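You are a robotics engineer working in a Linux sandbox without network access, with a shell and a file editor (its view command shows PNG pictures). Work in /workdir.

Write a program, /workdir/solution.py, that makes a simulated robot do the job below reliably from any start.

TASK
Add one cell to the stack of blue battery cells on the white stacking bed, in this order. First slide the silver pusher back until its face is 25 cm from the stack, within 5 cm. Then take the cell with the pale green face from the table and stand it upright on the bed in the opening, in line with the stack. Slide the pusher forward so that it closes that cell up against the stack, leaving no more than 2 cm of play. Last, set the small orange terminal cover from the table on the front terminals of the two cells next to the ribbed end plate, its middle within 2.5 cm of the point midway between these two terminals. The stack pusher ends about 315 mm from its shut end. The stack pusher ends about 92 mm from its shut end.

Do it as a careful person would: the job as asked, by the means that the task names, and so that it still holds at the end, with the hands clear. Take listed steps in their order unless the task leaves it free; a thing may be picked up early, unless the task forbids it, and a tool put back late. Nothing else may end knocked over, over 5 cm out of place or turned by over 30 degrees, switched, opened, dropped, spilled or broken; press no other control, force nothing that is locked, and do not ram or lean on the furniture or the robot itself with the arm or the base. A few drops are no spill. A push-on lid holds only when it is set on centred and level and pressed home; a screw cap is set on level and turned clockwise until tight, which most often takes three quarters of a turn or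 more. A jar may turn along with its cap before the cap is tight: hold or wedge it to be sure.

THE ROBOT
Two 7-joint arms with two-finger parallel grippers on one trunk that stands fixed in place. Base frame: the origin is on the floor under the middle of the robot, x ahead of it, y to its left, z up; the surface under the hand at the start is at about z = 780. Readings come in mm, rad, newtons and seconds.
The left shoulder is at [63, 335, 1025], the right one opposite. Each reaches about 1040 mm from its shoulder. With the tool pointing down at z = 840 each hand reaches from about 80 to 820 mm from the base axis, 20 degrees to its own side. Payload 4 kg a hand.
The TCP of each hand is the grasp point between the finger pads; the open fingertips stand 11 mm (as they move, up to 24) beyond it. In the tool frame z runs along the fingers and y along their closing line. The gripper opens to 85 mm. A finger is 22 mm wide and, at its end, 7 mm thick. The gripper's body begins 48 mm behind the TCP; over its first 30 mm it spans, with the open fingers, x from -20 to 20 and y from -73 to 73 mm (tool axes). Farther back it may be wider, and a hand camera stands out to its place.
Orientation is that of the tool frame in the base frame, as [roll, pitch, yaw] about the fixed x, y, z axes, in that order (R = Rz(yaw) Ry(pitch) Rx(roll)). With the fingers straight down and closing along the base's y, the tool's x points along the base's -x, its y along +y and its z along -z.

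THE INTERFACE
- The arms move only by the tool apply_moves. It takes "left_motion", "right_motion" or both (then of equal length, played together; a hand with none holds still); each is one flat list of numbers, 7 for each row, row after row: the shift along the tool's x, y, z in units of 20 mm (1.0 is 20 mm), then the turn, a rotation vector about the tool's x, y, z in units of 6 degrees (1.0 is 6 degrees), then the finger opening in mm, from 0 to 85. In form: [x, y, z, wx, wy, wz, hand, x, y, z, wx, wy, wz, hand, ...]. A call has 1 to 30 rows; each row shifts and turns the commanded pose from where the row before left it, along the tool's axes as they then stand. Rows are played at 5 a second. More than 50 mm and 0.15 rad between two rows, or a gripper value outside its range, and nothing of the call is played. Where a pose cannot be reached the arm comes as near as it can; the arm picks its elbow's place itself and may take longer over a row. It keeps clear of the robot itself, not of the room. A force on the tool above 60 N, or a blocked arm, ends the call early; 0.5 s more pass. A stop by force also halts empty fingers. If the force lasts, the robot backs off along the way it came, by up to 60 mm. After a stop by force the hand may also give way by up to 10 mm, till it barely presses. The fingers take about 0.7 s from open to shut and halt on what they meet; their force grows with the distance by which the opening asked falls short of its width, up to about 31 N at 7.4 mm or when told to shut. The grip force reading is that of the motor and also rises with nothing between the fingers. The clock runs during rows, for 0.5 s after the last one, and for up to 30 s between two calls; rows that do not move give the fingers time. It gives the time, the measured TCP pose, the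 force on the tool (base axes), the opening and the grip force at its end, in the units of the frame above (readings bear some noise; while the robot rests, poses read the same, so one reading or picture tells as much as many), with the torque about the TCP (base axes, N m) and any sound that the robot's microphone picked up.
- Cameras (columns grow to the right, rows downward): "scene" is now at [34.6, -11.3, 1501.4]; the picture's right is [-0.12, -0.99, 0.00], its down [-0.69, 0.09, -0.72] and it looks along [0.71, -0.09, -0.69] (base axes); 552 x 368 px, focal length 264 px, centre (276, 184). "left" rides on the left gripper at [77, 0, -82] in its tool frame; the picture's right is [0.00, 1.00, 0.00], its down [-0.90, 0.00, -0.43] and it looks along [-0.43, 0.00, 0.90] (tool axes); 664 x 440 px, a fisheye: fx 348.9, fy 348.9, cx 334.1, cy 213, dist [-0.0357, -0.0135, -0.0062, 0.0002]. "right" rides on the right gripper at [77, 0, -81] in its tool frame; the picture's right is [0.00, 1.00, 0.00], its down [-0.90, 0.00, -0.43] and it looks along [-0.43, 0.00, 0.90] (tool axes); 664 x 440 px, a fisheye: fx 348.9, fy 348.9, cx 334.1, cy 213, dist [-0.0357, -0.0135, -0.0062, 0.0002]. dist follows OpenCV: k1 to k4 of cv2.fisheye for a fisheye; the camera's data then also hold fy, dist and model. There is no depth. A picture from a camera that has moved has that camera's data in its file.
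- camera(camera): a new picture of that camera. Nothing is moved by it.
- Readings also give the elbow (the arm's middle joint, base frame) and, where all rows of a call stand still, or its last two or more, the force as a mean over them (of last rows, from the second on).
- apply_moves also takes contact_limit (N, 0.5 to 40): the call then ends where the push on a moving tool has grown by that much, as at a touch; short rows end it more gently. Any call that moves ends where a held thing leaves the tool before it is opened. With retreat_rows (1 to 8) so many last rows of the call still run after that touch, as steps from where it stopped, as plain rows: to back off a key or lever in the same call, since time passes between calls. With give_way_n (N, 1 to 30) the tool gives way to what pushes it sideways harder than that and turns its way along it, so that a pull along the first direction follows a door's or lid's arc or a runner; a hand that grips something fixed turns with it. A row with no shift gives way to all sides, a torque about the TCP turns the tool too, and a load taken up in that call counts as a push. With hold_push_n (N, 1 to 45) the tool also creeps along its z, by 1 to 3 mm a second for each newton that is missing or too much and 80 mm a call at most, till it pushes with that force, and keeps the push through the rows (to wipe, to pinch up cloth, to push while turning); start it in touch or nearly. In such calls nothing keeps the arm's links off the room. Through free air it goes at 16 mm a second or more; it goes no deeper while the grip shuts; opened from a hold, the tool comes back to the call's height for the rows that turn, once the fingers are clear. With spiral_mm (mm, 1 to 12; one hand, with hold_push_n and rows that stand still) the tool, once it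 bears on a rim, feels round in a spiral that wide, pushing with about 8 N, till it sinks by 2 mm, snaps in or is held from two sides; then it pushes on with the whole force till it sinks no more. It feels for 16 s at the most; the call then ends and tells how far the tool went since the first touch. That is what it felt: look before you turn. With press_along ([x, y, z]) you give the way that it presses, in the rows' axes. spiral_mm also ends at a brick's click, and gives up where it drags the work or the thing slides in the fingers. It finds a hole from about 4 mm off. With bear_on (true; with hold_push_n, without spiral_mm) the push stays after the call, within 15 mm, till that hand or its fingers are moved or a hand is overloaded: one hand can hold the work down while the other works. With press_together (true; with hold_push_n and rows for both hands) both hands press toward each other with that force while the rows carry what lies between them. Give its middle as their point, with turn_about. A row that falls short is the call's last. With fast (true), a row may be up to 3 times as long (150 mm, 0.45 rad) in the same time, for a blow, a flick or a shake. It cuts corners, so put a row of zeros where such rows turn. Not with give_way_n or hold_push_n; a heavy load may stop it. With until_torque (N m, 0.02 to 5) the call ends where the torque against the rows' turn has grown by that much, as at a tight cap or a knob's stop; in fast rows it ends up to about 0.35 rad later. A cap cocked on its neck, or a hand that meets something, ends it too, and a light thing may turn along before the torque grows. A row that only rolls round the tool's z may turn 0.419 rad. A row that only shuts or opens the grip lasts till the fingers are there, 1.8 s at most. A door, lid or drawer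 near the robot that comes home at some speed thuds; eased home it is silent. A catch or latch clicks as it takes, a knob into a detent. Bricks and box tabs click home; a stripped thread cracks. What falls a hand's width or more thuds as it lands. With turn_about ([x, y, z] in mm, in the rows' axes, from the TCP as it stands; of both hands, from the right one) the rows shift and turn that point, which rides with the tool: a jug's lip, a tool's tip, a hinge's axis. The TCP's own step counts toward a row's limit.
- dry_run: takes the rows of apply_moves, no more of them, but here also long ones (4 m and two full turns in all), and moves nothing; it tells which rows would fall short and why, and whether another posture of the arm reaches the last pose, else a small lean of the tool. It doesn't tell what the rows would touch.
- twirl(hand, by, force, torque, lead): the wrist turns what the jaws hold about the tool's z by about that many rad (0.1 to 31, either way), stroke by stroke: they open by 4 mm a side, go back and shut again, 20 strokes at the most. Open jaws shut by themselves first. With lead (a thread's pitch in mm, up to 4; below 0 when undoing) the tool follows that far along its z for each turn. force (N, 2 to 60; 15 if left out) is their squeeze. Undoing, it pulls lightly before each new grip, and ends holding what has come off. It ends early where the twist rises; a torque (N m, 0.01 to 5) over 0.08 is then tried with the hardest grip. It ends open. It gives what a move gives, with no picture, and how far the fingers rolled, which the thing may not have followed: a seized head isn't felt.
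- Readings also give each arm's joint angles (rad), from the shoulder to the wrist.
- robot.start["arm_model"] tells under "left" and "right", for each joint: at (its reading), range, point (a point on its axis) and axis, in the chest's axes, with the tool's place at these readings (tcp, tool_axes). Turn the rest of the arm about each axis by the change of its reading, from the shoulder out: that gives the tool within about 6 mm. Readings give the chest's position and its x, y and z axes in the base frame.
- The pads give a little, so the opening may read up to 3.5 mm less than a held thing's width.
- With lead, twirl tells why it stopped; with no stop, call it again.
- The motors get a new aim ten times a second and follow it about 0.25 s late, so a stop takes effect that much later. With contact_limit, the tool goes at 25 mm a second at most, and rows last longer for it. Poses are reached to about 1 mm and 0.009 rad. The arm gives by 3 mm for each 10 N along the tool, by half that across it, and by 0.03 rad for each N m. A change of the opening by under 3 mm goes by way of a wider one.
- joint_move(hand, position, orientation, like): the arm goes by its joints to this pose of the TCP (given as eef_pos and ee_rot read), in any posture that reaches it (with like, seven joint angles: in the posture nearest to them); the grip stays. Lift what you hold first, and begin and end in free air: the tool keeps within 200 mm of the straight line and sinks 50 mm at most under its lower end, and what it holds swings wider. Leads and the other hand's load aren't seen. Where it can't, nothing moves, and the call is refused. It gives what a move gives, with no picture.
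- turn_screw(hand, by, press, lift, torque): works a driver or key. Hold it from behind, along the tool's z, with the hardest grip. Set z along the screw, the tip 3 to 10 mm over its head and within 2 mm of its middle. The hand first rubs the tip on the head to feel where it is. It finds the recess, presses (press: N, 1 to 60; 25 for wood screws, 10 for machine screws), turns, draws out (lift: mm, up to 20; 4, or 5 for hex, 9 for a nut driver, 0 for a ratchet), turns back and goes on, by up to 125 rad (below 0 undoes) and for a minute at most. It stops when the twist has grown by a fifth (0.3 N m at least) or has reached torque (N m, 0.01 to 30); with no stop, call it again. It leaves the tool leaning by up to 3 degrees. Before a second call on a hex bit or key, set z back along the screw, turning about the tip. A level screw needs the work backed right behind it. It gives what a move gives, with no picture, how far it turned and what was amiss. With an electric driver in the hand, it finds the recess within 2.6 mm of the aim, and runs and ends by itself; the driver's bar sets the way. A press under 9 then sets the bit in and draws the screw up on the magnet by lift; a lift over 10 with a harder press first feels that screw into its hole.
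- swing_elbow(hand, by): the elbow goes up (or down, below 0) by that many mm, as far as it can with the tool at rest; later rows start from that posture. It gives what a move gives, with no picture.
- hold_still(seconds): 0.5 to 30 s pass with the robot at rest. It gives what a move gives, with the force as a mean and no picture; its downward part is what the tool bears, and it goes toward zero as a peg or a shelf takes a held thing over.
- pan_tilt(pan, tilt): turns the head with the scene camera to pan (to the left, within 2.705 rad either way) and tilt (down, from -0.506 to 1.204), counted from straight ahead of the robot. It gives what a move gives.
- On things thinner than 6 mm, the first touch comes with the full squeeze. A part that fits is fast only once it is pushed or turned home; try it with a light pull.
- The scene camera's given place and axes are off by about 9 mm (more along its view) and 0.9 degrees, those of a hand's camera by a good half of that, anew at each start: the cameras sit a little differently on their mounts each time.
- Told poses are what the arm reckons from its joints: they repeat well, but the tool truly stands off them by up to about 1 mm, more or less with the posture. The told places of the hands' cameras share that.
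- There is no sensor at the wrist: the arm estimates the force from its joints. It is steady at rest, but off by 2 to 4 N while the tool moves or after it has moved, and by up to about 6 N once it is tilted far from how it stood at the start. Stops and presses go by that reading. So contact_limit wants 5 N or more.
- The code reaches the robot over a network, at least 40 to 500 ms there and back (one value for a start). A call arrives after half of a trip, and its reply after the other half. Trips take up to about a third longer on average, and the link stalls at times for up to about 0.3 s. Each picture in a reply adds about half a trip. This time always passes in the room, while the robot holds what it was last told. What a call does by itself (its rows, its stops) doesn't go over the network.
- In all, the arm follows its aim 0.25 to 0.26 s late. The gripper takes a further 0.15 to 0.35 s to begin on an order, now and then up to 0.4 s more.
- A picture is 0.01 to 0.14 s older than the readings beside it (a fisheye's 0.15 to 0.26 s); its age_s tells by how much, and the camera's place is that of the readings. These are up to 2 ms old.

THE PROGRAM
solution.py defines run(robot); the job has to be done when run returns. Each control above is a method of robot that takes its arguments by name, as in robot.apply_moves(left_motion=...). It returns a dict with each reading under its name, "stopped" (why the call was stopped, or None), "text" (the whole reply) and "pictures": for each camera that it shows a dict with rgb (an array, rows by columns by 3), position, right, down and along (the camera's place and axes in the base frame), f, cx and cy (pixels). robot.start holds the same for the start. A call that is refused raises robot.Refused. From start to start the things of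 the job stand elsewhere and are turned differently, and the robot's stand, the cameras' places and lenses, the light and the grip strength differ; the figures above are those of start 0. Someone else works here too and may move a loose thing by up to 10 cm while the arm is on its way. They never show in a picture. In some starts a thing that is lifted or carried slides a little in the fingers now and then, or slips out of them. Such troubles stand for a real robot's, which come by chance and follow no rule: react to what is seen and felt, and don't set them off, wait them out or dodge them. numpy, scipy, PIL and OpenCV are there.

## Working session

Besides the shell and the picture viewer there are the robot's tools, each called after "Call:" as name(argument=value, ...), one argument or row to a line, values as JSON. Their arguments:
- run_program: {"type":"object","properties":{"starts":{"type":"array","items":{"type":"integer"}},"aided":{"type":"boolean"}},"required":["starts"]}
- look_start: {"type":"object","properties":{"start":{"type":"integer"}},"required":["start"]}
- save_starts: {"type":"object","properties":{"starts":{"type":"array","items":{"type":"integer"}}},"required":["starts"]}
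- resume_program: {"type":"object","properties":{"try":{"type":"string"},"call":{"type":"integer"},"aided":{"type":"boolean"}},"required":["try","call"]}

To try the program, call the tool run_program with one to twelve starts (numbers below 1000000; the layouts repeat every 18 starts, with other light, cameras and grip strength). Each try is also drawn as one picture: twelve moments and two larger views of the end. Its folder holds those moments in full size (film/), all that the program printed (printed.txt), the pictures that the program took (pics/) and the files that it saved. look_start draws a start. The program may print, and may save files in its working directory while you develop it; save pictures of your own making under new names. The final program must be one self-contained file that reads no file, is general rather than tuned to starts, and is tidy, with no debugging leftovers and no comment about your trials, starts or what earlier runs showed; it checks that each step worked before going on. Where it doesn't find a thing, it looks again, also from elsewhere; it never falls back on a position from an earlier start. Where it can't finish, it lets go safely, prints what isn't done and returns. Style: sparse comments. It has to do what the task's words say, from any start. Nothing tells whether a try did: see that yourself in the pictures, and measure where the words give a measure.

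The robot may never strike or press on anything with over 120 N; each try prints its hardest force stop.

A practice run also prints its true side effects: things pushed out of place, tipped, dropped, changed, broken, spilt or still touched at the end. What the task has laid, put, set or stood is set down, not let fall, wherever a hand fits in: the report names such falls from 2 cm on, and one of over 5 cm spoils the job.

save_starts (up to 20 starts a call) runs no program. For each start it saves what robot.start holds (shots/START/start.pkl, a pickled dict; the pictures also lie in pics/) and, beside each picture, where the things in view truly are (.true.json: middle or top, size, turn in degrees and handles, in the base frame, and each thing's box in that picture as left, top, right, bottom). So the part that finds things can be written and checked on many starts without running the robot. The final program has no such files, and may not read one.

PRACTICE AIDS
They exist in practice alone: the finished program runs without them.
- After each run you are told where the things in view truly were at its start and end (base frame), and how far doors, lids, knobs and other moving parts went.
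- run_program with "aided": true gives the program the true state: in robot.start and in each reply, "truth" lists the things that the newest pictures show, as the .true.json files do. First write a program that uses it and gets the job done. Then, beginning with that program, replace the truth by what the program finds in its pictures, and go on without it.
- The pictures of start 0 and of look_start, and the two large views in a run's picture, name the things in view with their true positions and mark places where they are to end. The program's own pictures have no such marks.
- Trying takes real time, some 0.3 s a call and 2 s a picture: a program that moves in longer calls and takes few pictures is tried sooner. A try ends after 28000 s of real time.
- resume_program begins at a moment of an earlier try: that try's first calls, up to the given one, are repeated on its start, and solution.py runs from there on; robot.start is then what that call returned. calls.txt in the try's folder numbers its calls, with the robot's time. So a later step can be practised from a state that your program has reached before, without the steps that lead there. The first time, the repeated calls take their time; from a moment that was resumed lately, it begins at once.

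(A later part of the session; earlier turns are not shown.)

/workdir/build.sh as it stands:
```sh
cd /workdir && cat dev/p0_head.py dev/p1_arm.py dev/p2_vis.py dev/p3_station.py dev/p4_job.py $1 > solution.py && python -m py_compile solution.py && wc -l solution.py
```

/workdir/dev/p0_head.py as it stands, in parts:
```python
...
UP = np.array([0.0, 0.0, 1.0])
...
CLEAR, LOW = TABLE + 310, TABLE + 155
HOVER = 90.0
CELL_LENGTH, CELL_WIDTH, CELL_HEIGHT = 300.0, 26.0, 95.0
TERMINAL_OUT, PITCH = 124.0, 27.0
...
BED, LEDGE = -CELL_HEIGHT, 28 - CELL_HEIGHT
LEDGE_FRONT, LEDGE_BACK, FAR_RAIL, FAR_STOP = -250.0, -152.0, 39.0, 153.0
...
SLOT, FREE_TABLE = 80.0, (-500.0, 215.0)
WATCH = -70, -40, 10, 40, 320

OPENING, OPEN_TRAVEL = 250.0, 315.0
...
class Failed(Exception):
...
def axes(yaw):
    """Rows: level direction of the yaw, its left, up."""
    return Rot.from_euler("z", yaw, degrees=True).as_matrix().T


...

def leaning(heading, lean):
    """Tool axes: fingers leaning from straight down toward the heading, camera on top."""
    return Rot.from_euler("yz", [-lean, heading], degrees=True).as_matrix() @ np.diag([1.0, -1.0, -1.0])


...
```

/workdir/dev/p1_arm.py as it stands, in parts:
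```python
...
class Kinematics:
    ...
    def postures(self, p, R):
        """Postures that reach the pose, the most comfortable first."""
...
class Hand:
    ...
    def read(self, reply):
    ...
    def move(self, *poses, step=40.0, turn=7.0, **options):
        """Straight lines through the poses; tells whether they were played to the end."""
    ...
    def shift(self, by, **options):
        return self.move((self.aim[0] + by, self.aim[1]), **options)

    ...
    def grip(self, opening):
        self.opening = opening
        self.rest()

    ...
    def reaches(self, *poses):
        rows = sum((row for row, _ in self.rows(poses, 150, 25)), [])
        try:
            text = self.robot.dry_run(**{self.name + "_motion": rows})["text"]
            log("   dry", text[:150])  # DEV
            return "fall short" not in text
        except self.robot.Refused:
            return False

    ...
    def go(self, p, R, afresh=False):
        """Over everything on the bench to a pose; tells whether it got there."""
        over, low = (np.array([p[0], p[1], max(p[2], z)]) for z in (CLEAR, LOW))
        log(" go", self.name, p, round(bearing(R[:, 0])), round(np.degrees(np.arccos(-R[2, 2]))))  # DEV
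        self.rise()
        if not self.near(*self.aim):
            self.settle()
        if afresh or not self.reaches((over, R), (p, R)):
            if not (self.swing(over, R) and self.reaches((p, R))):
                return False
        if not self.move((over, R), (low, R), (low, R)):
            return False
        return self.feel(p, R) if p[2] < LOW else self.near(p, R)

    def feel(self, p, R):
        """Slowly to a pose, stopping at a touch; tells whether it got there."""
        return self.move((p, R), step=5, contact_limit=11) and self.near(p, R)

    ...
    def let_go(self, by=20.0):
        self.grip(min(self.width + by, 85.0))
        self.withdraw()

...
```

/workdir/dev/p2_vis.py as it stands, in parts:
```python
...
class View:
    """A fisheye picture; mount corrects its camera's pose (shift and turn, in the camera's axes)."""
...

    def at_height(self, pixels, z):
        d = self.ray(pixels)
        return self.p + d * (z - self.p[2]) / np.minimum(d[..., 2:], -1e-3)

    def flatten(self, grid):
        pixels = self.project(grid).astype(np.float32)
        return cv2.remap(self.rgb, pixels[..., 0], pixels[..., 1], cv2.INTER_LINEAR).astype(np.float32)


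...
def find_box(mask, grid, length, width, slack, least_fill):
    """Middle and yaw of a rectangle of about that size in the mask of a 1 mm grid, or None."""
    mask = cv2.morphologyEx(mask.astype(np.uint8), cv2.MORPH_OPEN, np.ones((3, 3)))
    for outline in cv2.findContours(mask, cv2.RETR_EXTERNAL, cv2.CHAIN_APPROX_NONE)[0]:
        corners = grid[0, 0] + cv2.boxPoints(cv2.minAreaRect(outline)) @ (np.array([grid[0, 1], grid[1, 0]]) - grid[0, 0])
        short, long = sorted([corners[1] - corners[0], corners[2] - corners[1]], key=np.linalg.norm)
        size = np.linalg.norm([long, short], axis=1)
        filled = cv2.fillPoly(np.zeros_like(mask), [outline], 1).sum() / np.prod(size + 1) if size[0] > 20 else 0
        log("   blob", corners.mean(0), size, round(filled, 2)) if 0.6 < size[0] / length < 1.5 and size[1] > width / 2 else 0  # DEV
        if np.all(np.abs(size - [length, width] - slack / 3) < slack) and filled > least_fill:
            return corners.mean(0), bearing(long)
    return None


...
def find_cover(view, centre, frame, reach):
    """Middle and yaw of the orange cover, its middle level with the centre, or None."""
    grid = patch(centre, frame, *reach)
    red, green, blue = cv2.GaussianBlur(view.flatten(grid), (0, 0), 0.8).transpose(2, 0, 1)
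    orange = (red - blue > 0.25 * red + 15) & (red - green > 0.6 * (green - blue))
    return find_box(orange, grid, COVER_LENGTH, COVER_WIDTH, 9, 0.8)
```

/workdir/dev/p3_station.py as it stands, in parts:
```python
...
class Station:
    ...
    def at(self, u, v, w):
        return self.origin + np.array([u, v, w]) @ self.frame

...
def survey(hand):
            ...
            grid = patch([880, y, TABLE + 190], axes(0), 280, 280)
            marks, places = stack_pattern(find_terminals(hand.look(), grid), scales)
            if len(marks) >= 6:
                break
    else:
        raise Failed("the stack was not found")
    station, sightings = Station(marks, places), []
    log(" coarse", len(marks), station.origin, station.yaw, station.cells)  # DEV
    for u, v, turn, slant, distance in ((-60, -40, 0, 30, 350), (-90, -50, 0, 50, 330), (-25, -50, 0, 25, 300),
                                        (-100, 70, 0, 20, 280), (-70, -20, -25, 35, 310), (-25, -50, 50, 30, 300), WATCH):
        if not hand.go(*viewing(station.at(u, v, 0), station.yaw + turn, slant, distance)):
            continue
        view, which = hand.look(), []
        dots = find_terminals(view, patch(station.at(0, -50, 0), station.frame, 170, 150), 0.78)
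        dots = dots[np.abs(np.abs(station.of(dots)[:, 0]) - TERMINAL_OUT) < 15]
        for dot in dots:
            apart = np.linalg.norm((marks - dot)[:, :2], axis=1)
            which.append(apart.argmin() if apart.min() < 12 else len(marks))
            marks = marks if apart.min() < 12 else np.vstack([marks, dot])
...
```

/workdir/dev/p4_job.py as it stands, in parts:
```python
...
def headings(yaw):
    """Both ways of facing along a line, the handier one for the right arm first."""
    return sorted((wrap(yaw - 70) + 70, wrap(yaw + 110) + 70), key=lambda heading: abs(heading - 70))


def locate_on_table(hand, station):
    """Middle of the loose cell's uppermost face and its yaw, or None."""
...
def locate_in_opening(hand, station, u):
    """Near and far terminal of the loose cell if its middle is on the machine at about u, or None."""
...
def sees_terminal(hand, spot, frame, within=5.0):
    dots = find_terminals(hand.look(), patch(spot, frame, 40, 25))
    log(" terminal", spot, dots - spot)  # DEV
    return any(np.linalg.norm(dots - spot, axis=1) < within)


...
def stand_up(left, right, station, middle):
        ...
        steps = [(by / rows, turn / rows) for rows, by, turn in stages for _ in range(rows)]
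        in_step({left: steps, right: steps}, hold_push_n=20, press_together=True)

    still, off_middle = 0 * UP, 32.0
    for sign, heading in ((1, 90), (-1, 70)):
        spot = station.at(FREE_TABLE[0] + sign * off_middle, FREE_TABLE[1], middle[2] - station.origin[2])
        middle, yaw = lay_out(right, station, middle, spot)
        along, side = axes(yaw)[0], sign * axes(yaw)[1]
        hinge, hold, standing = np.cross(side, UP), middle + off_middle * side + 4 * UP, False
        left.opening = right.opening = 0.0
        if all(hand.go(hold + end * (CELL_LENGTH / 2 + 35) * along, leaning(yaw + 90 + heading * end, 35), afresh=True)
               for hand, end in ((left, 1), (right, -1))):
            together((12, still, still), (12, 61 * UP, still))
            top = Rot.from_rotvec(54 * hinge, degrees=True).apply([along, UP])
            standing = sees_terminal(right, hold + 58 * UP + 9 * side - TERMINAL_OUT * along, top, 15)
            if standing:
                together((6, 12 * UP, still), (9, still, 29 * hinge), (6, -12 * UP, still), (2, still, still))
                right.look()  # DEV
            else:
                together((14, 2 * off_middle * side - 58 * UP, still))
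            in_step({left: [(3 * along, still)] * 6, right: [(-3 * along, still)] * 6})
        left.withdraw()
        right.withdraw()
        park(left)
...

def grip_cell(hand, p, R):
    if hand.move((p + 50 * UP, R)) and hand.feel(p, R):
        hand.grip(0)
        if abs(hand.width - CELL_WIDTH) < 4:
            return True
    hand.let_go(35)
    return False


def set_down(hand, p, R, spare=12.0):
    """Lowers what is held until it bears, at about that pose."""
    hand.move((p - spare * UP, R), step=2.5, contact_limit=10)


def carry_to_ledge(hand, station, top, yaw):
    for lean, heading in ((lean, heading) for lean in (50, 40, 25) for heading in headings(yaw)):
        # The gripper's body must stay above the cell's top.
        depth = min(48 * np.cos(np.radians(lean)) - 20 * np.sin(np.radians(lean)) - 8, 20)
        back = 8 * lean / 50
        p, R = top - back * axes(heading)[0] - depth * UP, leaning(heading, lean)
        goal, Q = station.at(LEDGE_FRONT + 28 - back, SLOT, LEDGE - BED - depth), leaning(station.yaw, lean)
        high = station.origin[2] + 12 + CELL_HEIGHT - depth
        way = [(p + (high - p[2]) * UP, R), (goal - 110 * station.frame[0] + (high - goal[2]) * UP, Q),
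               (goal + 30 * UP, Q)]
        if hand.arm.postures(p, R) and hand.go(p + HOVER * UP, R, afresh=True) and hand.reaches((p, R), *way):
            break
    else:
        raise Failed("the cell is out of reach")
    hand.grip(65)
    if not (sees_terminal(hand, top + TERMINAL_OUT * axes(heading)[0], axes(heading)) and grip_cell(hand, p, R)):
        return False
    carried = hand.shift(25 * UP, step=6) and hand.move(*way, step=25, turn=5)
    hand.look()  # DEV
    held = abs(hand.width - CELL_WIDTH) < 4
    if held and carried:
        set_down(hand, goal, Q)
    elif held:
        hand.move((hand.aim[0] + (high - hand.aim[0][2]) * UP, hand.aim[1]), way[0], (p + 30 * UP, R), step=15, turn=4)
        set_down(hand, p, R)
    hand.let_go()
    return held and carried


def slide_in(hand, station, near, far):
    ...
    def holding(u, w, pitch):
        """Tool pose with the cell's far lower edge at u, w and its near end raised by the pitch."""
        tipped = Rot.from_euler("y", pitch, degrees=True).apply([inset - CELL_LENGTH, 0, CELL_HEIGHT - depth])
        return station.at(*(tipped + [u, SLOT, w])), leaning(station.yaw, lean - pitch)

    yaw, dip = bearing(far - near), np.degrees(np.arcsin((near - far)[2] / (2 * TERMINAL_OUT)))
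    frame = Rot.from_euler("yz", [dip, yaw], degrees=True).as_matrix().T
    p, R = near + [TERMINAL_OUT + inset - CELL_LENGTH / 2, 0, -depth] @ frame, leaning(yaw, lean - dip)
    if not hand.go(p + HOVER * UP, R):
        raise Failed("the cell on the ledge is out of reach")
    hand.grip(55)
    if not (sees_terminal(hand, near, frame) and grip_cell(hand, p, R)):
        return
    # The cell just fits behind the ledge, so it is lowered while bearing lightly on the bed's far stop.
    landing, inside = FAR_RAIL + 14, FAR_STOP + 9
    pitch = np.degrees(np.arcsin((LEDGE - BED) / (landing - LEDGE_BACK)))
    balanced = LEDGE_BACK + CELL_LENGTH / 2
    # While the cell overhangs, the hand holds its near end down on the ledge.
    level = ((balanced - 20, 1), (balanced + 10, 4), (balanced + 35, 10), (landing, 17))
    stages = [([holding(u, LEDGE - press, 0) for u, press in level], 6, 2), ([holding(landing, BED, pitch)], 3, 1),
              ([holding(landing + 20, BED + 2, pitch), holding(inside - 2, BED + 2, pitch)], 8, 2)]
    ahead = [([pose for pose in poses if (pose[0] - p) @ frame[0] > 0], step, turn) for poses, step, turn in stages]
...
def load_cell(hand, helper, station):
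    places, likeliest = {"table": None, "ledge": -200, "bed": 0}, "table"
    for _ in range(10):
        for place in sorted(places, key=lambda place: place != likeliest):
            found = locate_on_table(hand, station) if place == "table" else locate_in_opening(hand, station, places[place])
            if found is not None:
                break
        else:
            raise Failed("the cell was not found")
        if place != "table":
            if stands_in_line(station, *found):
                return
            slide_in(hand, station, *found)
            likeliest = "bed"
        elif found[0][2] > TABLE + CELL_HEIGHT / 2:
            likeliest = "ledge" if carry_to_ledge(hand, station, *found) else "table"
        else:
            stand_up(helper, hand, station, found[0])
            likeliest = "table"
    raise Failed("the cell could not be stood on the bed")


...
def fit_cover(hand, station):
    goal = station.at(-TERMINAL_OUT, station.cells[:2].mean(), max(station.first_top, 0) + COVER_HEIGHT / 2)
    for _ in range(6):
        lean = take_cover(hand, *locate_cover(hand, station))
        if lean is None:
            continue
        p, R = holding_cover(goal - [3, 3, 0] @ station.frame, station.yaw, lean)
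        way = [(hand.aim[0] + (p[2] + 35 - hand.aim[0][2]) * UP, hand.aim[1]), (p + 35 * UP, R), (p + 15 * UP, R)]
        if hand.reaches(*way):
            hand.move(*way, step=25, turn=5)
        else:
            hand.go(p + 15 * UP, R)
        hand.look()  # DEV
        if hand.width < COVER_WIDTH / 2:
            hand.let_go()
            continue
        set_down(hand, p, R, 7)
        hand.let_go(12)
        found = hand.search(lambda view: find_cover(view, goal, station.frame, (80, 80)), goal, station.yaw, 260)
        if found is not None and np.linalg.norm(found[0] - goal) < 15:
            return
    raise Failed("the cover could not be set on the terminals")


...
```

```bash
cd /workdir && python - <<'EOF'
p='dev/p4_job.py'; s=open(p).read()
i=s.index('def grip_cell('); j=s.index('def set_down(')
s=s[:i]+'''def shut_on_cell(hand):
    hand.grip(0)
    if abs(hand.width - CELL_WIDTH) < 4:
        return True
    hand.let_go(35)
    return False


'''+s[j:]
old=s[s.index('    for lean, heading in ((lean, heading) for lean in (50, 40, 25)'):s.index('    carried = hand.shift(25 * UP, step=6)')]
new='''    for lean, heading in itertools.product((50, 40, 25), headings(yaw)):
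        # The gripper's body must stay above the cell's top.
        depth = min(48 * np.cos(np.radians(lean)) - 20 * np.sin(np.radians(lean)) - 8, 20)
        back = 8 * lean / 50
        p, R = top - back * axes(heading)[0] - depth * UP, leaning(heading, lean)
        goal, Q = station.at(LEDGE_FRONT + 28 - back, SLOT, LEDGE - BED - depth), leaning(station.yaw, lean)
        high = station.origin[2] + 12 + CELL_HEIGHT - depth
        way = [(at_level(p, high), R), (at_level(goal - 110 * station.frame[0], high), Q), (goal + 30 * UP, Q)]
        hand.opening = 65.0
        if not (hand.arm.postures(p, R) and hand.go(p + HOVER * UP, R, afresh=True) and hand.reaches((p, R), *way)):
            continue
        if not sees_terminal(hand, top + TERMINAL_OUT * axes(heading)[0], axes(heading)):
            return False
        if hand.feel(p, R):
            break
    else:
        raise Failed("the cell is out of reach")
    if not shut_on_cell(hand):
        return False
'''
s=s.replace(old,new)
s=s.replace('hand.move((hand.aim[0] + (high - hand.aim[0][2]) * UP, hand.aim[1]), way[0], (p + 30 * UP, R), step=15, turn=4)','hand.move((at_level(hand.aim[0], high), hand.aim[1]), way[0], (p + 30 * UP, R), step=15, turn=4)')
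s=s.replace('way = [(hand.aim[0] + (p[2] + 35 - hand.aim[0][2]) * UP, hand.aim[1]), (p + 35 * UP, R), (p + 15 * UP, R)]','way = [(at_level(hand.aim[0], p[2] + 35), hand.aim[1]), (p + 35 * UP, R), (p + 15 * UP, R)]')
s=s.replace('''    if not hand.go(p + HOVER * UP, R):
        raise Failed("the cell on the ledge is out of reach")
    hand.grip(55)
    if not (sees_terminal(hand, near, frame) and grip_cell(hand, p, R)):
        return
''','''    hand.opening = 55.0
    if not hand.go(p + HOVER * UP, R):
        raise Failed("the cell on the ledge is out of reach")
    if not (sees_terminal(hand, near, frame) and hand.feel(p, R) and shut_on_cell(hand)):
        return
''')
s=s.replace('''            found = locate_on_table(hand, station) if place == "table" else locate_in_opening(hand, station, places[place])
''','''            u = places[place]
            found = locate_on_table(hand, station) if u is None else locate_in_opening(hand, station, u)
''')
s=s.replace('''        if place != "table":
            if stands_in_line''','''        if u is not None:
            if stands_in_line''')
open(p,'w').write(s)

p='dev/p0_head.py'; s=open(p).read()
s=s.replace('''def leaning(''','''def at_level(p, z):
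    return np.array([p[0], p[1], z])


def leaning(''')
open(p,'w').write(s)

p='dev/p1_arm.py'; s=open(p).read()
s=s.replace('over, low = (np.array([p[0], p[1], max(p[2], z)]) for z in (CLEAR, LOW))','over, low = at_level(p, max(p[2], CLEAR)), at_level(p, max(p[2], LOW))')
s=s.replace('''            text = self.robot.dry_run(**{self.name + "_motion": rows})["text"]
''','''            text = self.robot.dry_run(**{self.name + "_motion": rows})["text"]
''')
open(p,'w').write(s)

p='dev/p3_station.py'; s=open(p).read()
s=s.replace('''    for u, v, turn, slant, distance in ((-60, -40, 0, 30, 350), (-90, -50, 0, 50, 330), (-25, -50, 0, 25, 300),
                                        (-100, 70, 0, 20, 280), (-70, -20, -25, 35, 310), (-25, -50, 50, 30, 300), WATCH):
''','''    for u, v, turn, slant, distance in SURVEY_VIEWS:
''')
open(p,'w').write(s)
p='dev/p0_head.py'; s=open(p).read()
s=s.replace('''WATCH = -70, -40, 10, 40, 320
''','''
# Views of the stack: u and v looked at, turn, slant, distance.
WATCH = -70, -40, 10, 40, 320
SURVEY_VIEWS = ((-60, -40, 0, 30, 350), (-90, -50, 0, 50, 330), (-25, -50, 0, 25, 300), (-100, 70, 0, 20, 280),
                (-70, -20, -25, 35, 310), (-25, -50, 50, 30, 300), WATCH)
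''')
open(p,'w').write(s)
EOF
cat > final.sh <<'EOF'
cd /workdir && cat dev/p0_head.py dev/p1_arm.py dev/p2_vis.py dev/p3_station.py dev/p4_job.py | grep -v "# DEV$" > solution.py && python -m py_compile solution.py && wc -l solution.py
EOF
sh final.sh; awk 'length>120{print FILENAME": "FNR": "$0}' solution.py; python -m pyflakes solution.py 2>&1 | head; sed -n 1,45p solution.py; grep -n "^# ---" -B3 solution.py | grep -v "^--" | head -40
```

```text
910 solution.py
solution.py: 398:         corners = grid[0, 0] + cv2.boxPoints(cv2.minAreaRect(outline)) @ (np.array([grid[0, 1], grid[1, 0]]) - grid[0, 0])
python3.13: No module named pyflakes
"""Adds a cell to the battery stack: pusher back, cell in, pusher forward, terminal cover on.

Lengths are in mm, angles in degrees. The left hand works the pusher; the right hand carries.
The arm cannot hold the cell out over the middle of the bed, so it stands the cell on the ledge
in front of the opening and slides it in from there by its near end.
"""
import itertools

import cv2
import numpy as np
from scipy.optimize import least_squares
from scipy.spatial.transform import Rotation as Rot

UP = np.array([0.0, 0.0, 1.0])
TABLE = 780.0
CLEAR, LOW = TABLE + 310, TABLE + 155
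HOVER = 90.0

CELL_LENGTH, CELL_WIDTH, CELL_HEIGHT = 300.0, 26.0, 95.0
TERMINAL_OUT, PITCH = 124.0, 27.0
COVER_LENGTH, COVER_WIDTH, COVER_HEIGHT = 47.0, 26.0, 12.0

# The shape of the machine, in the axes of Station.
BED, LEDGE = -CELL_HEIGHT, 28 - CELL_HEIGHT
LEDGE_FRONT, LEDGE_BACK, FAR_RAIL, FAR_STOP = -250.0, -152.0, 39.0, 153.0
PAD_U, RIB_U, RIB_TOP, RIB_BEHIND_FACE = -129.0, -230.0, -9.0, 71.5
SHUT_FROM_FIRST_CELL = 82.0
SLOT, FREE_TABLE = 80.0, (-500.0, 215.0)

# Views of the stack: u and v looked at, turn, slant, distance.
WATCH = -70, -40, 10, 40, 320
SURVEY_VIEWS = ((-60, -40, 0, 30, 350), (-90, -50, 0, 50, 330), (-25, -50, 0, 25, 300), (-100, 70, 0, 20, 280),
                (-70, -20, -25, 35, 310), (-25, -50, 50, 30, 300), WATCH)

OPENING, OPEN_TRAVEL = 250.0, 315.0
MOST_PLAY, CLOSED_TRAVEL = 20.0, 92.0

CAMERA_IN_TOOL = np.array([77.0, 0.0, -81.5])
CAMERA_LEAN = 25.5
FINGERTIP = 23.0


class Failed(Exception):
    pass

71-    R = leaning(heading, slant + CAMERA_LEAN)
72-    return np.asarray(target) - distance * leaning(heading, slant)[:, 2] - R @ CAMERA_IN_TOOL, R
73-
74:# ---------------------------------------------------------------- arms
286-        hand.read(reply)
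287-        hand.aim = hand.p, hand.aim[1]
288-
289:# ---------------------------------------------------------------- pictures
434-    orange = (red - blue > 0.25 * red + 15) & (red - green > 0.6 * (green - blue))
435-    return find_box(orange, grid, COVER_LENGTH, COVER_WIDTH, 9, 0.8)
436-
437:# ---------------------------------------------------------------- the stack and its pusher
613-    raise Failed("the pusher did not close the cell up")
614-
615-
616:# ---------------------------------------------------------------- the cell
811-    raise Failed("the cell could not be stood on the bed")
812-
813-
814:# ---------------------------------------------------------------- the cover
876-    raise Failed("the cover could not be set on the terminals")
877-
878-
879:# ---------------------------------------------------------------- the job
```

```bash
cd /workdir && python - <<'EOF'
p='dev/p2_vis.py'; s=open(p).read()
s=s.replace('''    mask = cv2.morphologyEx(mask.astype(np.uint8), cv2.MORPH_OPEN, np.ones((3, 3)))
''','''    mask = cv2.morphologyEx(mask.astype(np.uint8), cv2.MORPH_OPEN, np.ones((3, 3)))
    steps = np.array([grid[0, 1], grid[1, 0]]) - grid[0, 0]
''')
s=s.replace('@ (np.array([grid[0, 1], grid[1, 0]]) - grid[0, 0])','@ steps')
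s=s.replace('''        filled = cv2.fillPoly(np.zeros_like(mask), [outline], 1).sum() / np.prod(size + 1) if size[0] > 20 else 0
''','''        filled = cv2.contourArea(outline) / (np.prod(size) + 1)
''')
open(p,'w').write('\n'+s)
for f in ('p1_arm','p3_station'):
    s=open(f'dev/{f}.py').read(); open(f'dev/{f}.py','w').write('\n'+s)
p='dev/p4_job.py'; s=open(p).read()
s=s.replace('''        hinge, hold, standing = np.cross(side, UP), middle + off_middle * side + 4 * UP, False
''','''        hinge, hold, top_is_up = np.cross(side, UP), middle + off_middle * side + 4 * UP, False
''').replace('standing = sees_terminal','top_is_up = sees_terminal').replace('if standing:','if top_is_up:')
open(p,'w').write(s)
EOF
sh final.sh; awk 'length>120{print FILENAME": "FNR": "$0}' solution.py; grep -n "log(\|DEV\|truth" solution.py; python - <<'EOF'
import ast,re
src=open('/workdir/solution.py').read(); t=ast.parse(src)
names=[n.id for a in t.body if isinstance(a,ast.Assign) for n in ast.walk(a.targets[0]) if isinstance(n,ast.Name)]
names+=[n.name for n in ast.walk(t) if isinstance(n,ast.FunctionDef)]
print([n for n in names if len(re.findall(r'\b'+n+r'\b',src))<2])
EOF
cat > /tmp/c.py <<'EOF'
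import os,sys,json,glob
os.chdir('/tmp'); exec(open('/workdir/solution.py').read())
from PIL import Image
def load(f):
    d=json.load(open(f[:-4]+'.json')); d['rgb']=np.array(Image.open(f).convert('RGB')); return d
for r,c in (('018_start19',(355,-131)),('018_start20',(374,-167)),('018_start21',(412,-185)),('018_start22',(324,-237)),('018_start34',(499,-134))):
    fs=sorted(glob.glob(f'/workdir/runs/{r}/pics/*right.png'))[-4:-2]
    print(r,[ (lambda x: None if x is None else x[0].round().tolist())(find_cover(View(load(f),np.zeros(6)),np.array([*c,786.]),axes(0),(150,150))) for f in fs])
EOF
python /tmp/c.py
```

```text
914 solution.py
['run', 'at_height']
018_start19 [[349.0, -134.0, 786.0], [355.0, -135.0, 786.0]]
018_start20 [[339.0, -85.0, 786.0], [357.0, -95.0, 786.0]]
018_start21 [[411.0, -184.0, 786.0], [415.0, -182.0, 786.0]]
018_start22 [[327.0, -236.0, 786.0], [324.0, -238.0, 786.0]]
018_start34 [[500.0, -132.0, 786.0], [500.0, -136.0, 786.0]]
```

```bash
cd /workdir && python - <<'EOF'
p='dev/p2_vis.py'; s=open(p).read()
i=s.index('    def at_height('); j=s.index('    def flatten(')
open(p,'w').write(s[:i]+s[j:])
EOF
sh final.sh; md5sum solution.py
```

```text
910 solution.py
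483fa97f2e95628cb186f6dd821c284b  solution.py
```

Call:
run_program(
  starts=[108,113,114,115,116,117,118,119,120,121],
)

```text
start 108: the program ran to its end; ended at 282 s after 185 calls; force stops 0; side effects: none; picture: runs/030_start108/film.png
truly, at the start (base frame, mm): stack pusher middle [738.0, 81.0, 899.0], slid to -80.0 (shut 90.0, open -500.0); green-faced battery cell middle [414.0, 89.0, 827.0], turned 109.0 degrees; stacking bed middle [891.0, 307.0, 872.0], turned -90.0 degrees; terminal cover middle [431.0, -199.0, 786.0], turned 94.0 degrees; first two front terminals top [776.0, -221.0, 973.0], turned -90.0 degrees; busbar middle [423.0, 413.0, 787.0], turned -91.0 degrees; busbar middle [375.0, 413.0, 787.0], turned -87.0 degrees; bolt middle [452.0, -350.0, 789.0], turned -90.0 degrees
truly, at the end (base frame, mm): stack pusher middle [738.0, -6.0, 899.0], slid to 7.4 (shut 90.0, open -500.0); green-faced battery cell middle [901.0, -84.0, 922.0], turned 0.0 degrees; stacking bed middle [891.0, 307.0, 872.0], turned -90.0 degrees; terminal cover middle [779.0, -218.0, 978.0], turned -94.0 degrees; first two front terminals top [776.0, -221.0, 973.0], turned -90.0 degrees; pusher back button middle [510.0, -580.0, 832.0], slid to -0.0 (shut 0.0, open 5.0); height gauge block middle [410.0, 630.0, 825.0], turned -85.0 degrees; busbar middle [423.0, 469.0, 787.0], turned -94.0 degrees; busbar middle [375.0, 469.0, 787.0], turned -93.0 degrees; busbar tray middle [400.0, 470.0, 790.0], turned -90.0 degrees; busbar middle [423.0, 525.0, 787.0], turned -89.0 degrees; stack press button middle [510.0, -635.0, 832.0], slid to -0.0 (shut 0.0, open 5.0); busbar middle [375.0, 525.0, 787.0], turned -94.0 degrees; busbar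 middle [423.0, 413.0, 787.0], turned -91.0 degrees; busbar middle [375.0, 413.0, 787.0], turned -87.0 degrees; bolt middle [452.0, -350.0, 789.0], turned -90.0 degrees
truly, parts that move: stack pusher slides from 90 (shut) to -500 (open) mm: -80 at the start, -213.3 to 7.4 on the way, 7.4 at the end; hold-down clamp slides from 0 (shut) to 10 (open) mm: -0 at the start, -0 to -0 on the way, -0 at the end; pusher back button slides from 0 (shut) to 5 (open) mm: -0 at the start, -0 to -0 on the way, -0 at the end; stack press button slides from 0 (shut) to 5 (open) mm: -0 at the start, -0 to -0 on the way, -0 at the end; cell call button slides from 0 (shut) to 5 (open) mm: -0 at the start, -0 to -0 on the way, -0 at the end
Done.

start 113: the program ran to its end; ended at 297 s after 188 calls; force stops 0; side effects: none; picture: runs/030_start113/film.png
truly, at the start (base frame, mm): stack pusher middle [738.0, 31.0, 899.0], slid to -80.0 (shut 90.0, open -500.0); green-faced battery cell middle [348.0, 60.0, 827.0], turned -40.0 degrees; stacking bed middle [891.0, 257.0, 872.0], turned -90.0 degrees; terminal cover middle [372.0, -265.0, 786.0], turned 136.0 degrees; first two front terminals top [776.0, -271.0, 973.0], turned -90.0 degrees; bolt middle [345.0, -400.0, 789.0], turned -90.0 degrees
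truly, at the end (base frame, mm): stack pusher middle [738.0, -57.0, 899.0], slid to 7.8 (shut 90.0, open -500.0); green-faced battery cell middle [902.0, -134.0, 922.0], turned 180.0 degrees; stacking bed middle [891.0, 257.0, 872.0], turned -90.0 degrees; terminal cover middle [781.0, -269.0, 979.0], turned -92.0 degrees; first two front terminals top [776.0, -271.0, 973.0], turned -90.0 degrees; height gauge block middle [410.0, 580.0, 825.0], turned -85.0 degrees; busbar middle [375.0, 475.0, 787.0], turned -94.0 degrees; busbar middle [423.0, 475.0, 787.0], turned -89.0 degrees; pusher back button middle [510.0, -630.0, 832.0], slid to -0.0 (shut 0.0, open 5.0); busbar middle [375.0, 419.0, 787.0], turned -93.0 degrees; busbar middle [423.0, 419.0, 787.0], turned -94.0 degrees; busbar tray middle [400.0, 420.0, 790.0], turned -90.0 degrees; bolt middle [345.0, -400.0, 789.0], turned -90.0 degrees; busbar middle [375.0, 363.0, 787.0], turned -87.0 degrees; busbar middle [423.0, 363.0, 787.0], turned -91.0 degrees; stack press button middle [510.0, -685.0, 832.0], slid to -0.0 (shut 0.0, open 5.0)
truly, parts that move: stack pusher slides from 90 (shut) to -500 (open) mm: -80 at the start, -211.5 to 7.8 on the way, 7.8 at the end; hold-down clamp slides from 0 (shut) to 10 (open) mm: -0 at the start, -0 to -0 on the way, -0 at the end; pusher back button slides from 0 (shut) to 5 (open) mm: -0 at the start, -0 to -0 on the way, -0 at the end; stack press button slides from 0 (shut) to 5 (open) mm: -0 at the start, -0 to -0 on the way, -0 at the end
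Done.

start 114: the program ran to its end; ended at 309 s after 191 calls; force stops 0; side effects: none; picture: runs/030_start114/film.png
truly, at the start (base frame, mm): stack pusher middle [738.0, 131.0, 899.0], slid to -80.0 (shut 90.0, open -500.0); green-faced battery cell middle [374.0, 127.0, 827.0], turned 116.0 degrees; stacking bed middle [891.0, 357.0, 872.0], turned -90.0 degrees; terminal cover middle [379.0, -157.0, 786.0], turned -2.0 degrees; first two front terminals top [776.0, -171.0, 973.0], turned -90.0 degrees; bolt middle [392.0, -300.0, 789.0], turned -90.0 degrees
truly, at the end (base frame, mm): stack pusher middle [738.0, 43.0, 899.0], slid to 7.7 (shut 90.0, open -500.0); green-faced battery cell middle [899.0, -34.0, 922.0], turned 0.0 degrees; stacking bed middle [891.0, 357.0, 872.0], turned -90.0 degrees; terminal cover middle [777.0, -168.0, 978.0], turned -92.0 degrees; first two front terminals top [777.0, -171.0, 973.0], turned -90.0 degrees; pusher back button middle [510.0, -530.0, 832.0], slid to -0.0 (shut 0.0, open 5.0); stack press button middle [510.0, -585.0, 832.0], slid to -0.0 (shut 0.0, open 5.0); busbar middle [375.0, 463.0, 787.0], turned -87.0 degrees; busbar middle [423.0, 463.0, 787.0], turned -91.0 degrees; busbar middle [375.0, 519.0, 787.0], turned -93.0 degrees; busbar middle [423.0, 519.0, 787.0], turned -94.0 degrees; busbar tray middle [400.0, 520.0, 790.0], turned -90.0 degrees; cell call button middle [510.0, -640.0, 832.0], slid to -0.0 (shut 0.0, open 5.0); busbar middle [375.0, 575.0, 787.0], turned -94.0 degrees; busbar middle [423.0, 575.0, 787.0], turned -89.0 degrees; height gauge block middle [410.0, 680.0, 825.0], turned -85.0 degrees
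truly, parts that move: stack pusher slides from 90 (shut) to -500 (open) mm: -80 at the start, -212.8 to 7.7 on the way, 7.7 at the end; hold-down clamp slides from 0 (shut) to 10 (open) mm: -0 at the start, -0 to -0 on the way, -0 at the end; pusher back button slides from 0 (shut) to 5 (open) mm: -0 at the start, -0 to -0 on the way, -0 at the end; stack press button slides from 0 (shut) to 5 (open) mm: -0 at the start, -0 to -0 on the way, -0 at the end; cell call button slides from 0 (shut) to 5 (open) mm: -0 at the start, -0 to -0 on the way, -0 at the end
Done.

start 115: the program ran to its end; ended at 326 s after 198 calls; force stops 0; side effects: none; picture: runs/030_start115/film.png
truly, at the start (base frame, mm): stack pusher middle [738.0, 81.0, 899.0], slid to -80.0 (shut 90.0, open -500.0); green-faced battery cell middle [446.0, 100.0, 827.0], turned -90.0 degrees; stacking bed middle [891.0, 307.0, 872.0], turned -90.0 degrees; terminal cover middle [417.0, -181.0, 786.0], turned -99.0 degrees; first two front terminals top [776.0, -221.0, 973.0], turned -90.0 degrees; bolt middle [446.0, -350.0, 789.0], turned -90.0 degrees; busbar middle [423.0, 413.0, 787.0], turned -91.0 degrees; busbar middle [375.0, 413.0, 787.0], turned -87.0 degrees; busbar middle [423.0, 469.0, 787.0], turned -94.0 degrees; busbar tray middle [400.0, 470.0, 790.0], turned -90.0 degrees; busbar middle [375.0, 469.0, 787.0], turned -93.0 degrees
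truly, at the end (base frame, mm): stack pusher middle [738.0, -5.0, 899.0], slid to 6.4 (shut 90.0, open -500.0); green-faced battery cell middle [901.0, -83.0, 922.0], turned 180.0 degrees; stacking bed middle [891.0, 307.0, 872.0], turned -90.0 degrees; terminal cover middle [779.0, -219.0, 979.0], turned 89.0 degrees; first two front terminals top [776.0, -221.0, 973.0], turned -90.0 degrees; pusher back button middle [510.0, -580.0, 832.0], slid to -0.0 (shut 0.0, open 5.0); height gauge block middle [410.0, 630.0, 825.0], turned -85.0 degrees; busbar middle [423.0, 469.0, 787.0], turned -94.0 degrees; busbar middle [375.0, 469.0, 787.0], turned -93.0 degrees; busbar tray middle [400.0, 470.0, 790.0], turned -90.0 degrees; stack press button middle [510.0, -635.0, 832.0], slid to -0.0 (shut 0.0, open 5.0); busbar middle [423.0, 525.0, 787.0], turned -89.0 degrees; busbar middle [375.0, 525.0, 787.0], turned -94.0 degrees; busbar middle [423.0, 413.0, 787.0], turned -91.0 degrees; busbar middle [375.0, 413.0, 787.0], turned -87.0 degrees; bolt middle [446.0, -350.0, 789.0], turned -90.0 degrees
truly, parts that move: stack pusher slides from 90 (shut) to -500 (open) mm: -80 at the start, -213.8 to 6.4 on the way, 6.4 at the end; hold-down clamp slides from 0 (shut) to 10 (open) mm: -0 at the start, -0 to -0 on the way, -0 at the end; pusher back button slides from 0 (shut) to 5 (open) mm: -0 at the start, -0 to -0 on the way, -0 at the end; middle cupboard left door turns from 0 (shut) to 110 (open) degrees: 0 at the start, 0 to 0 on the way, 0 at the end; stack press button slides from 0 (shut) to 5 (open) mm: -0 at the start, -0 to -0 on the way, -0 at the end
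Done.

start 116: the program ran to its end; ended at 297 s after 195 calls; force stops 0; side effects: none; picture: runs/030_start116/film.png
truly, at the start (base frame, mm): stack pusher middle [738.0, 81.0, 899.0], slid to -80.0 (shut 90.0, open -500.0); green-faced battery cell middle [341.0, 91.0, 827.0], turned 164.0 degrees; stacking bed middle [891.0, 307.0, 872.0], turned -90.0 degrees; terminal cover middle [342.0, -201.0, 786.0], turned 23.0 degrees; first two front terminals top [776.0, -221.0, 973.0], turned -90.0 degrees; bolt middle [372.0, -350.0, 789.0], turned -90.0 degrees; busbar middle [423.0, 413.0, 787.0], turned -91.0 degrees; busbar middle [375.0, 413.0, 787.0], turned -87.0 degrees; busbar middle [423.0, 469.0, 787.0], turned -94.0 degrees; busbar tray middle [400.0, 470.0, 790.0], turned -90.0 degrees; busbar middle [375.0, 469.0, 787.0], turned -93.0 degrees
truly, at the end (base frame, mm): stack pusher middle [738.0, -6.0, 899.0], slid to 6.7 (shut 90.0, open -500.0); green-faced battery cell middle [903.0, -83.0, 922.0], turned 180.0 degrees; stacking bed middle [891.0, 307.0, 872.0], turned -90.0 degrees; terminal cover middle [776.0, -219.0, 979.0], turned -93.0 degrees; first two front terminals top [776.0, -221.0, 973.0], turned -90.0 degrees; pusher back button middle [510.0, -580.0, 832.0], slid to -0.0 (shut 0.0, open 5.0); height gauge block middle [410.0, 630.0, 825.0], turned -85.0 degrees; busbar middle [375.0, 469.0, 787.0], turned -93.0 degrees; busbar middle [423.0, 469.0, 787.0], turned -94.0 degrees; busbar tray middle [400.0, 470.0, 790.0], turned -90.0 degrees; busbar middle [375.0, 525.0, 787.0], turned -94.0 degrees; busbar middle [423.0, 525.0, 787.0], turned -89.0 degrees; stack press button middle [510.0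, -635.0, 832.0], slid to -0.0 (shut 0.0, open 5.0); busbar middle [375.0, 413.0, 787.0], turned -87.0 degrees; busbar middle [423.0, 413.0, 787.0], turned -91.0 degrees; bolt middle [372.0, -350.0, 789.0], turned -90.0 degrees
truly, parts that move: stack pusher slides from 90 (shut) to -500 (open) mm: -80 at the start, -212.5 to 6.7 on the way, 6.7 at the end; hold-down clamp slides from 0 (shut) to 10 (open) mm: -0 at the start, -0 to -0 on the way, -0 at the end; pusher back button slides from 0 (shut) to 5 (open) mm: -0 at the start, -0 to -0 on the way, -0 at the end; stack press button slides from 0 (shut) to 5 (open) mm: -0 at the start, -0 to -0 on the way, -0 at the end
Done.

start 117: the program ran to its end; ended at 293 s after 177 calls; force stops 0; side effects: none; picture: runs/030_start117/film.png
truly, at the start (base frame, mm): stack pusher middle [738.0, 81.0, 899.0], slid to -80.0 (shut 90.0, open -500.0); green-faced battery cell middle [389.0, 108.0, 827.0], turned -53.0 degrees; stacking bed middle [891.0, 307.0, 872.0], turned -90.0 degrees; terminal cover middle [400.0, -202.0, 786.0], turned -140.0 degrees; first two front terminals top [776.0, -221.0, 973.0], turned -90.0 degrees; bolt middle [354.0, -350.0, 789.0], turned -90.0 degrees
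truly, at the end (base frame, mm): stack pusher middle [738.0, -6.0, 899.0], slid to 7.0 (shut 90.0, open -500.0); green-faced battery cell middle [900.0, -83.0, 922.0], turned 180.0 degrees; stacking bed middle [891.0, 307.0, 872.0], turned -90.0 degrees; terminal cover middle [781.0, -218.0, 978.0], turned 88.0 degrees; first two front terminals top [776.0, -221.0, 973.0], turned -90.0 degrees; pusher back button middle [510.0, -580.0, 832.0], slid to -0.0 (shut 0.0, open 5.0); height gauge block middle [410.0, 630.0, 825.0], turned -85.0 degrees; busbar middle [423.0, 469.0, 787.0], turned -94.0 degrees; busbar middle [375.0, 469.0, 787.0], turned -93.0 degrees; busbar tray middle [400.0, 470.0, 790.0], turned -90.0 degrees; stack press button middle [510.0, -635.0, 832.0], slid to -0.0 (shut 0.0, open 5.0); busbar middle [423.0, 525.0, 787.0], turned -89.0 degrees; busbar middle [375.0, 525.0, 787.0], turned -94.0 degrees; busbar middle [423.0, 413.0, 787.0], turned -91.0 degrees; busbar middle [375.0, 413.0, 787.0], turned -87.0 degrees; bolt middle [354.0, -350.0, 789.0], turned -90.0 degrees
truly, parts that move: stack pusher slides from 90 (shut) to -500 (open) mm: -80 at the start, -213.3 to 7 on the way, 7 at the end; hold-down clamp slides from 0 (shut) to 10 (open) mm: -0 at the start, -0 to -0 on the way, -0 at the end; pusher back button slides from 0 (shut) to 5 (open) mm: -0 at the start, -0 to -0 on the way, -0 at the end; stack press button slides from 0 (shut) to 5 (open) mm: -0 at the start, -0 to -0 on the way, -0 at the end
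Done.

start 118: the program ran to its end; ended at 295 s after 177 calls; force stops 0; side effects: none; picture: runs/030_start118/film.png
truly, at the start (base frame, mm): stack pusher middle [738.0, 31.0, 899.0], slid to -80.0 (shut 90.0, open -500.0); green-faced battery cell middle [446.0, 31.0, 827.0], turned 132.0 degrees; stacking bed middle [891.0, 257.0, 872.0], turned -90.0 degrees; terminal cover middle [427.0, -255.0, 786.0], turned -97.0 degrees; first two front terminals top [776.0, -271.0, 973.0], turned -90.0 degrees; bolt middle [463.0, -400.0, 789.0], turned -90.0 degrees; busbar middle [423.0, 363.0, 787.0], turned -91.0 degrees; busbar middle [375.0, 363.0, 787.0], turned -87.0 degrees; busbar middle [423.0, 419.0, 787.0], turned -94.0 degrees; busbar tray middle [400.0, 420.0, 790.0], turned -90.0 degrees; busbar middle [375.0, 419.0, 787.0], turned -93.0 degrees
truly, at the end (base frame, mm): stack pusher middle [738.0, -56.0, 899.0], slid to 7.0 (shut 90.0, open -500.0); green-faced battery cell middle [902.0, -133.0, 922.0], turned 0.0 degrees; stacking bed middle [891.0, 257.0, 872.0], turned -90.0 degrees; terminal cover middle [773.0, -275.0, 979.0], turned 90.0 degrees; first two front terminals top [776.0, -271.0, 973.0], turned -90.0 degrees; height gauge block middle [410.0, 580.0, 825.0], turned -85.0 degrees; busbar middle [423.0, 475.0, 787.0], turned -89.0 degrees; busbar middle [375.0, 475.0, 787.0], turned -94.0 degrees; pusher back button middle [510.0, -630.0, 832.0], slid to -0.0 (shut 0.0, open 5.0); busbar middle [423.0, 419.0, 787.0], turned -94.0 degrees; busbar middle [375.0, 419.0, 787.0], turned -93.0 degrees; busbar tray middle [400.0, 420.0, 790.0], turned -90.0 degrees; bolt middle [463.0, -400.0, 789.0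], turned -90.0 degrees; busbar middle [423.0, 363.0, 787.0], turned -91.0 degrees; busbar middle [375.0, 363.0, 787.0], turned -87.0 degrees; mica board middle [265.0, 490.0, 781.0], turned -88.0 degrees
truly, parts that move: stack pusher slides from 90 (shut) to -500 (open) mm: -80 at the start, -209.8 to 7 on the way, 7 at the end; hold-down clamp slides from 0 (shut) to 10 (open) mm: -0 at the start, -0 to -0 on the way, -0 at the end; pusher back button slides from 0 (shut) to 5 (open) mm: -0 at the start, -0 to -0 on the way, -0 at the end
Done.

start 119: the program ran to its end; ended at 323 s after 177 calls; force stops 0; side effects: none; picture: runs/030_start119/film.png
truly, at the start (base frame, mm): stack pusher middle [738.0, 81.0, 899.0], slid to -80.0 (shut 90.0, open -500.0); green-faced battery cell middle [383.0, 111.0, 827.0], turned 149.0 degrees; stacking bed middle [891.0, 307.0, 872.0], turned -90.0 degrees; terminal cover middle [368.0, -200.0, 786.0], turned 0.0 degrees; first two front terminals top [776.0, -221.0, 973.0], turned -90.0 degrees; bolt middle [348.0, -350.0, 789.0], turned -90.0 degrees
truly, at the end (base frame, mm): stack pusher middle [738.0, -6.0, 899.0], slid to 7.4 (shut 90.0, open -500.0); green-faced battery cell middle [900.0, -84.0, 922.0], turned 0.0 degrees; stacking bed middle [891.0, 307.0, 872.0], turned -90.0 degrees; terminal cover middle [777.0, -222.0, 979.0], turned -92.0 degrees; first two front terminals top [776.0, -221.0, 973.0], turned -90.0 degrees; pusher back button middle [510.0, -580.0, 832.0], slid to -0.0 (shut 0.0, open 5.0); height gauge block middle [410.0, 630.0, 825.0], turned -85.0 degrees; busbar middle [423.0, 469.0, 787.0], turned -94.0 degrees; busbar middle [375.0,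 469.0, 787.0], turned -93.0 degrees; busbar tray middle [400.0, 470.0, 790.0], turned -90.0 degrees; stack press button middle [510.0, -635.0, 832.0], slid to -0.0 (shut 0.0, open 5.0); busbar middle [423.0, 525.0, 787.0], turned -89.0 degrees; busbar middle [375.0, 525.0, 787.0], turned -94.0 degrees; busbar middle [423.0, 413.0, 787.0], turned -91.0 degrees; busbar middle [375.0, 413.0, 787.0], turned -87.0 degrees; bolt middle [348.0, -350.0, 789.0], turned -90.0 degrees
truly, parts that move: stack pusher slides from 90 (shut) to -500 (open) mm: -80 at the start, -211.5 to 7.4 on the way, 7.4 at the end; hold-down clamp slides from 0 (shut) to 10 (open) mm: -0 at the start, -0 to -0 on the way, -0 at the end; pusher back button slides from 0 (shut) to 5 (open) mm: -0 at the start, -0 to -0 on the way, -0 at the end; stack press button slides from 0 (shut) to 5 (open) mm: -0 at the start, -0 to -0 on the way, -0 at the end
Done.

start 120: the program ran to its end; ended at 268 s after 180 calls; force stops 0; side effects: none; picture: runs/030_start120/film.png
truly, at the start (base frame, mm): stack pusher middle [738.0, 31.0, 899.0], slid to -80.0 (shut 90.0, open -500.0); green-faced battery cell middle [394.0, 62.0, 827.0], turned -28.0 degrees; stacking bed middle [891.0, 257.0, 872.0], turned -90.0 degrees; terminal cover middle [424.0, -239.0, 786.0], turned -88.0 degrees; first two front terminals top [776.0, -271.0, 973.0], turned -90.0 degrees; bolt middle [374.0, -400.0, 789.0], turned -90.0 degrees
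truly, at the end (base frame, mm): stack pusher middle [738.0, -55.0, 899.0], slid to 6.4 (shut 90.0, open -500.0); green-faced battery cell middle [900.0, -133.0, 922.0], turned -180.0 degrees; stacking bed middle [891.0, 257.0, 872.0], turned -90.0 degrees; terminal cover middle [776.0, -270.0, 979.0], turned 89.0 degrees; first two front terminals top [776.0, -271.0, 973.0], turned -90.0 degrees; height gauge block middle [410.0, 580.0, 825.0], turned -85.0 degrees; busbar middle [423.0, 475.0, 787.0], turned -89.0 degrees; busbar middle [375.0, 475.0, 787.0], turned -94.0 degrees; pusher back button middle [510.0, -630.0, 832.0], slid to -0.0 (shut 0.0, open 5.0); busbar middle [423.0, 419.0, 787.0], turned -94.0 degrees; busbar middle [375.0, 419.0, 787.0], turned -93.0 degrees; busbar tray middle [400.0, 420.0, 790.0], turned -90.0 degrees; bolt middle [374.0, -400.0, 789.0], turned -90.0 degrees; busbar middle [423.0, 363.0, 787.0], turned -91.0 degrees; busbar middle [375.0, 363.0, 787.0], turned -87.0 degrees; stack press button middle [510.0, -685.0, 832.0], slid to -0.0 (shut 0.0, open 5.0)
truly, parts that move: stack pusher slides from 90 (shut) to -500 (open) mm: -80 at the start, -211.9 to 6.4 on the way, 6.4 at the end; hold-down clamp slides from 0 (shut) to 10 (open) mm: -0 at the start, -0 to -0 on the way, -0 at the end; pusher back button slides from 0 (shut) to 5 (open) mm: -0 at the start, -0 to -0 on the way, -0 at the end; stack press button slides from 0 (shut) to 5 (open) mm: -0 at the start, -0 to -0 on the way, -0 at the end
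Done.

start 121: the program ran to its end; ended at 331 s after 221 calls; force stops 0; side effects: cover tipped; picture: runs/030_start121/film.png
truly, at the start (base frame, mm): stack pusher middle [738.0, 81.0, 899.0], slid to -80.0 (shut 90.0, open -500.0); green-faced battery cell middle [349.0, 118.0, 827.0], turned -104.0 degrees; stacking bed middle [891.0, 307.0, 872.0], turned -90.0 degrees; terminal cover middle [340.0, -210.0, 786.0], turned -51.0 degrees; first two front terminals top [776.0, -221.0, 973.0], turned -90.0 degrees
truly, at the end (base frame, mm): stack pusher middle [738.0, -6.0, 899.0], slid to 6.9 (shut 90.0, open -500.0); green-faced battery cell middle [901.0, -83.0, 922.0], turned 180.0 degrees; stacking bed middle [891.0, 307.0, 872.0], turned -90.0 degrees; terminal cover middle [777.0, -222.0, 979.0], turned -92.0 degrees; first two front terminals top [776.0, -221.0, 973.0], turned -90.0 degrees; pusher back button middle [510.0, -580.0, 832.0], slid to -0.0 (shut 0.0, open 5.0); height gauge block middle [410.0, 630.0, 825.0], turned -85.0 degrees; busbar middle [375.0, 469.0, 787.0], turned -93.0 degrees; busbar middle [423.0, 469.0, 787.0], turned -94.0 degrees; busbar tray middle [400.0, 470.0, 790.0], turned -90.0 degrees; stack press button middle [510.0, -635.0, 832.0], slid to -0.0 (shut 0.0, open 5.0); busbar middle [375.0, 525.0, 787.0], turned -94.0 degrees; busbar middle [423.0, 525.0, 787.0], turned -89.0 degrees; busbar middle [375.0, 413.0, 787.0], turned -87.0 degrees; busbar middle [423.0, 413.0, 787.0], turned -91.0 degrees; bolt middle [347.0, -350.0, 789.0], turned -90.0 degrees
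truly, parts that move: stack pusher slides from 90 (shut) to -500 (open) mm: -80 at the start, -213.4 to 6.9 on the way, 6.9 at the end; hold-down clamp slides from 0 (shut) to 10 (open) mm: -0 at the start, -0 to -0 on the way, -0 at the end; pusher back button slides from 0 (shut) to 5 (open) mm: -0 at the start, -0 to -0 on the way, -0 at the end; stack press button slides from 0 (shut) to 5 (open) mm: -0 at the start, -0 to -0 on the way, -0 at the end
Done.
```

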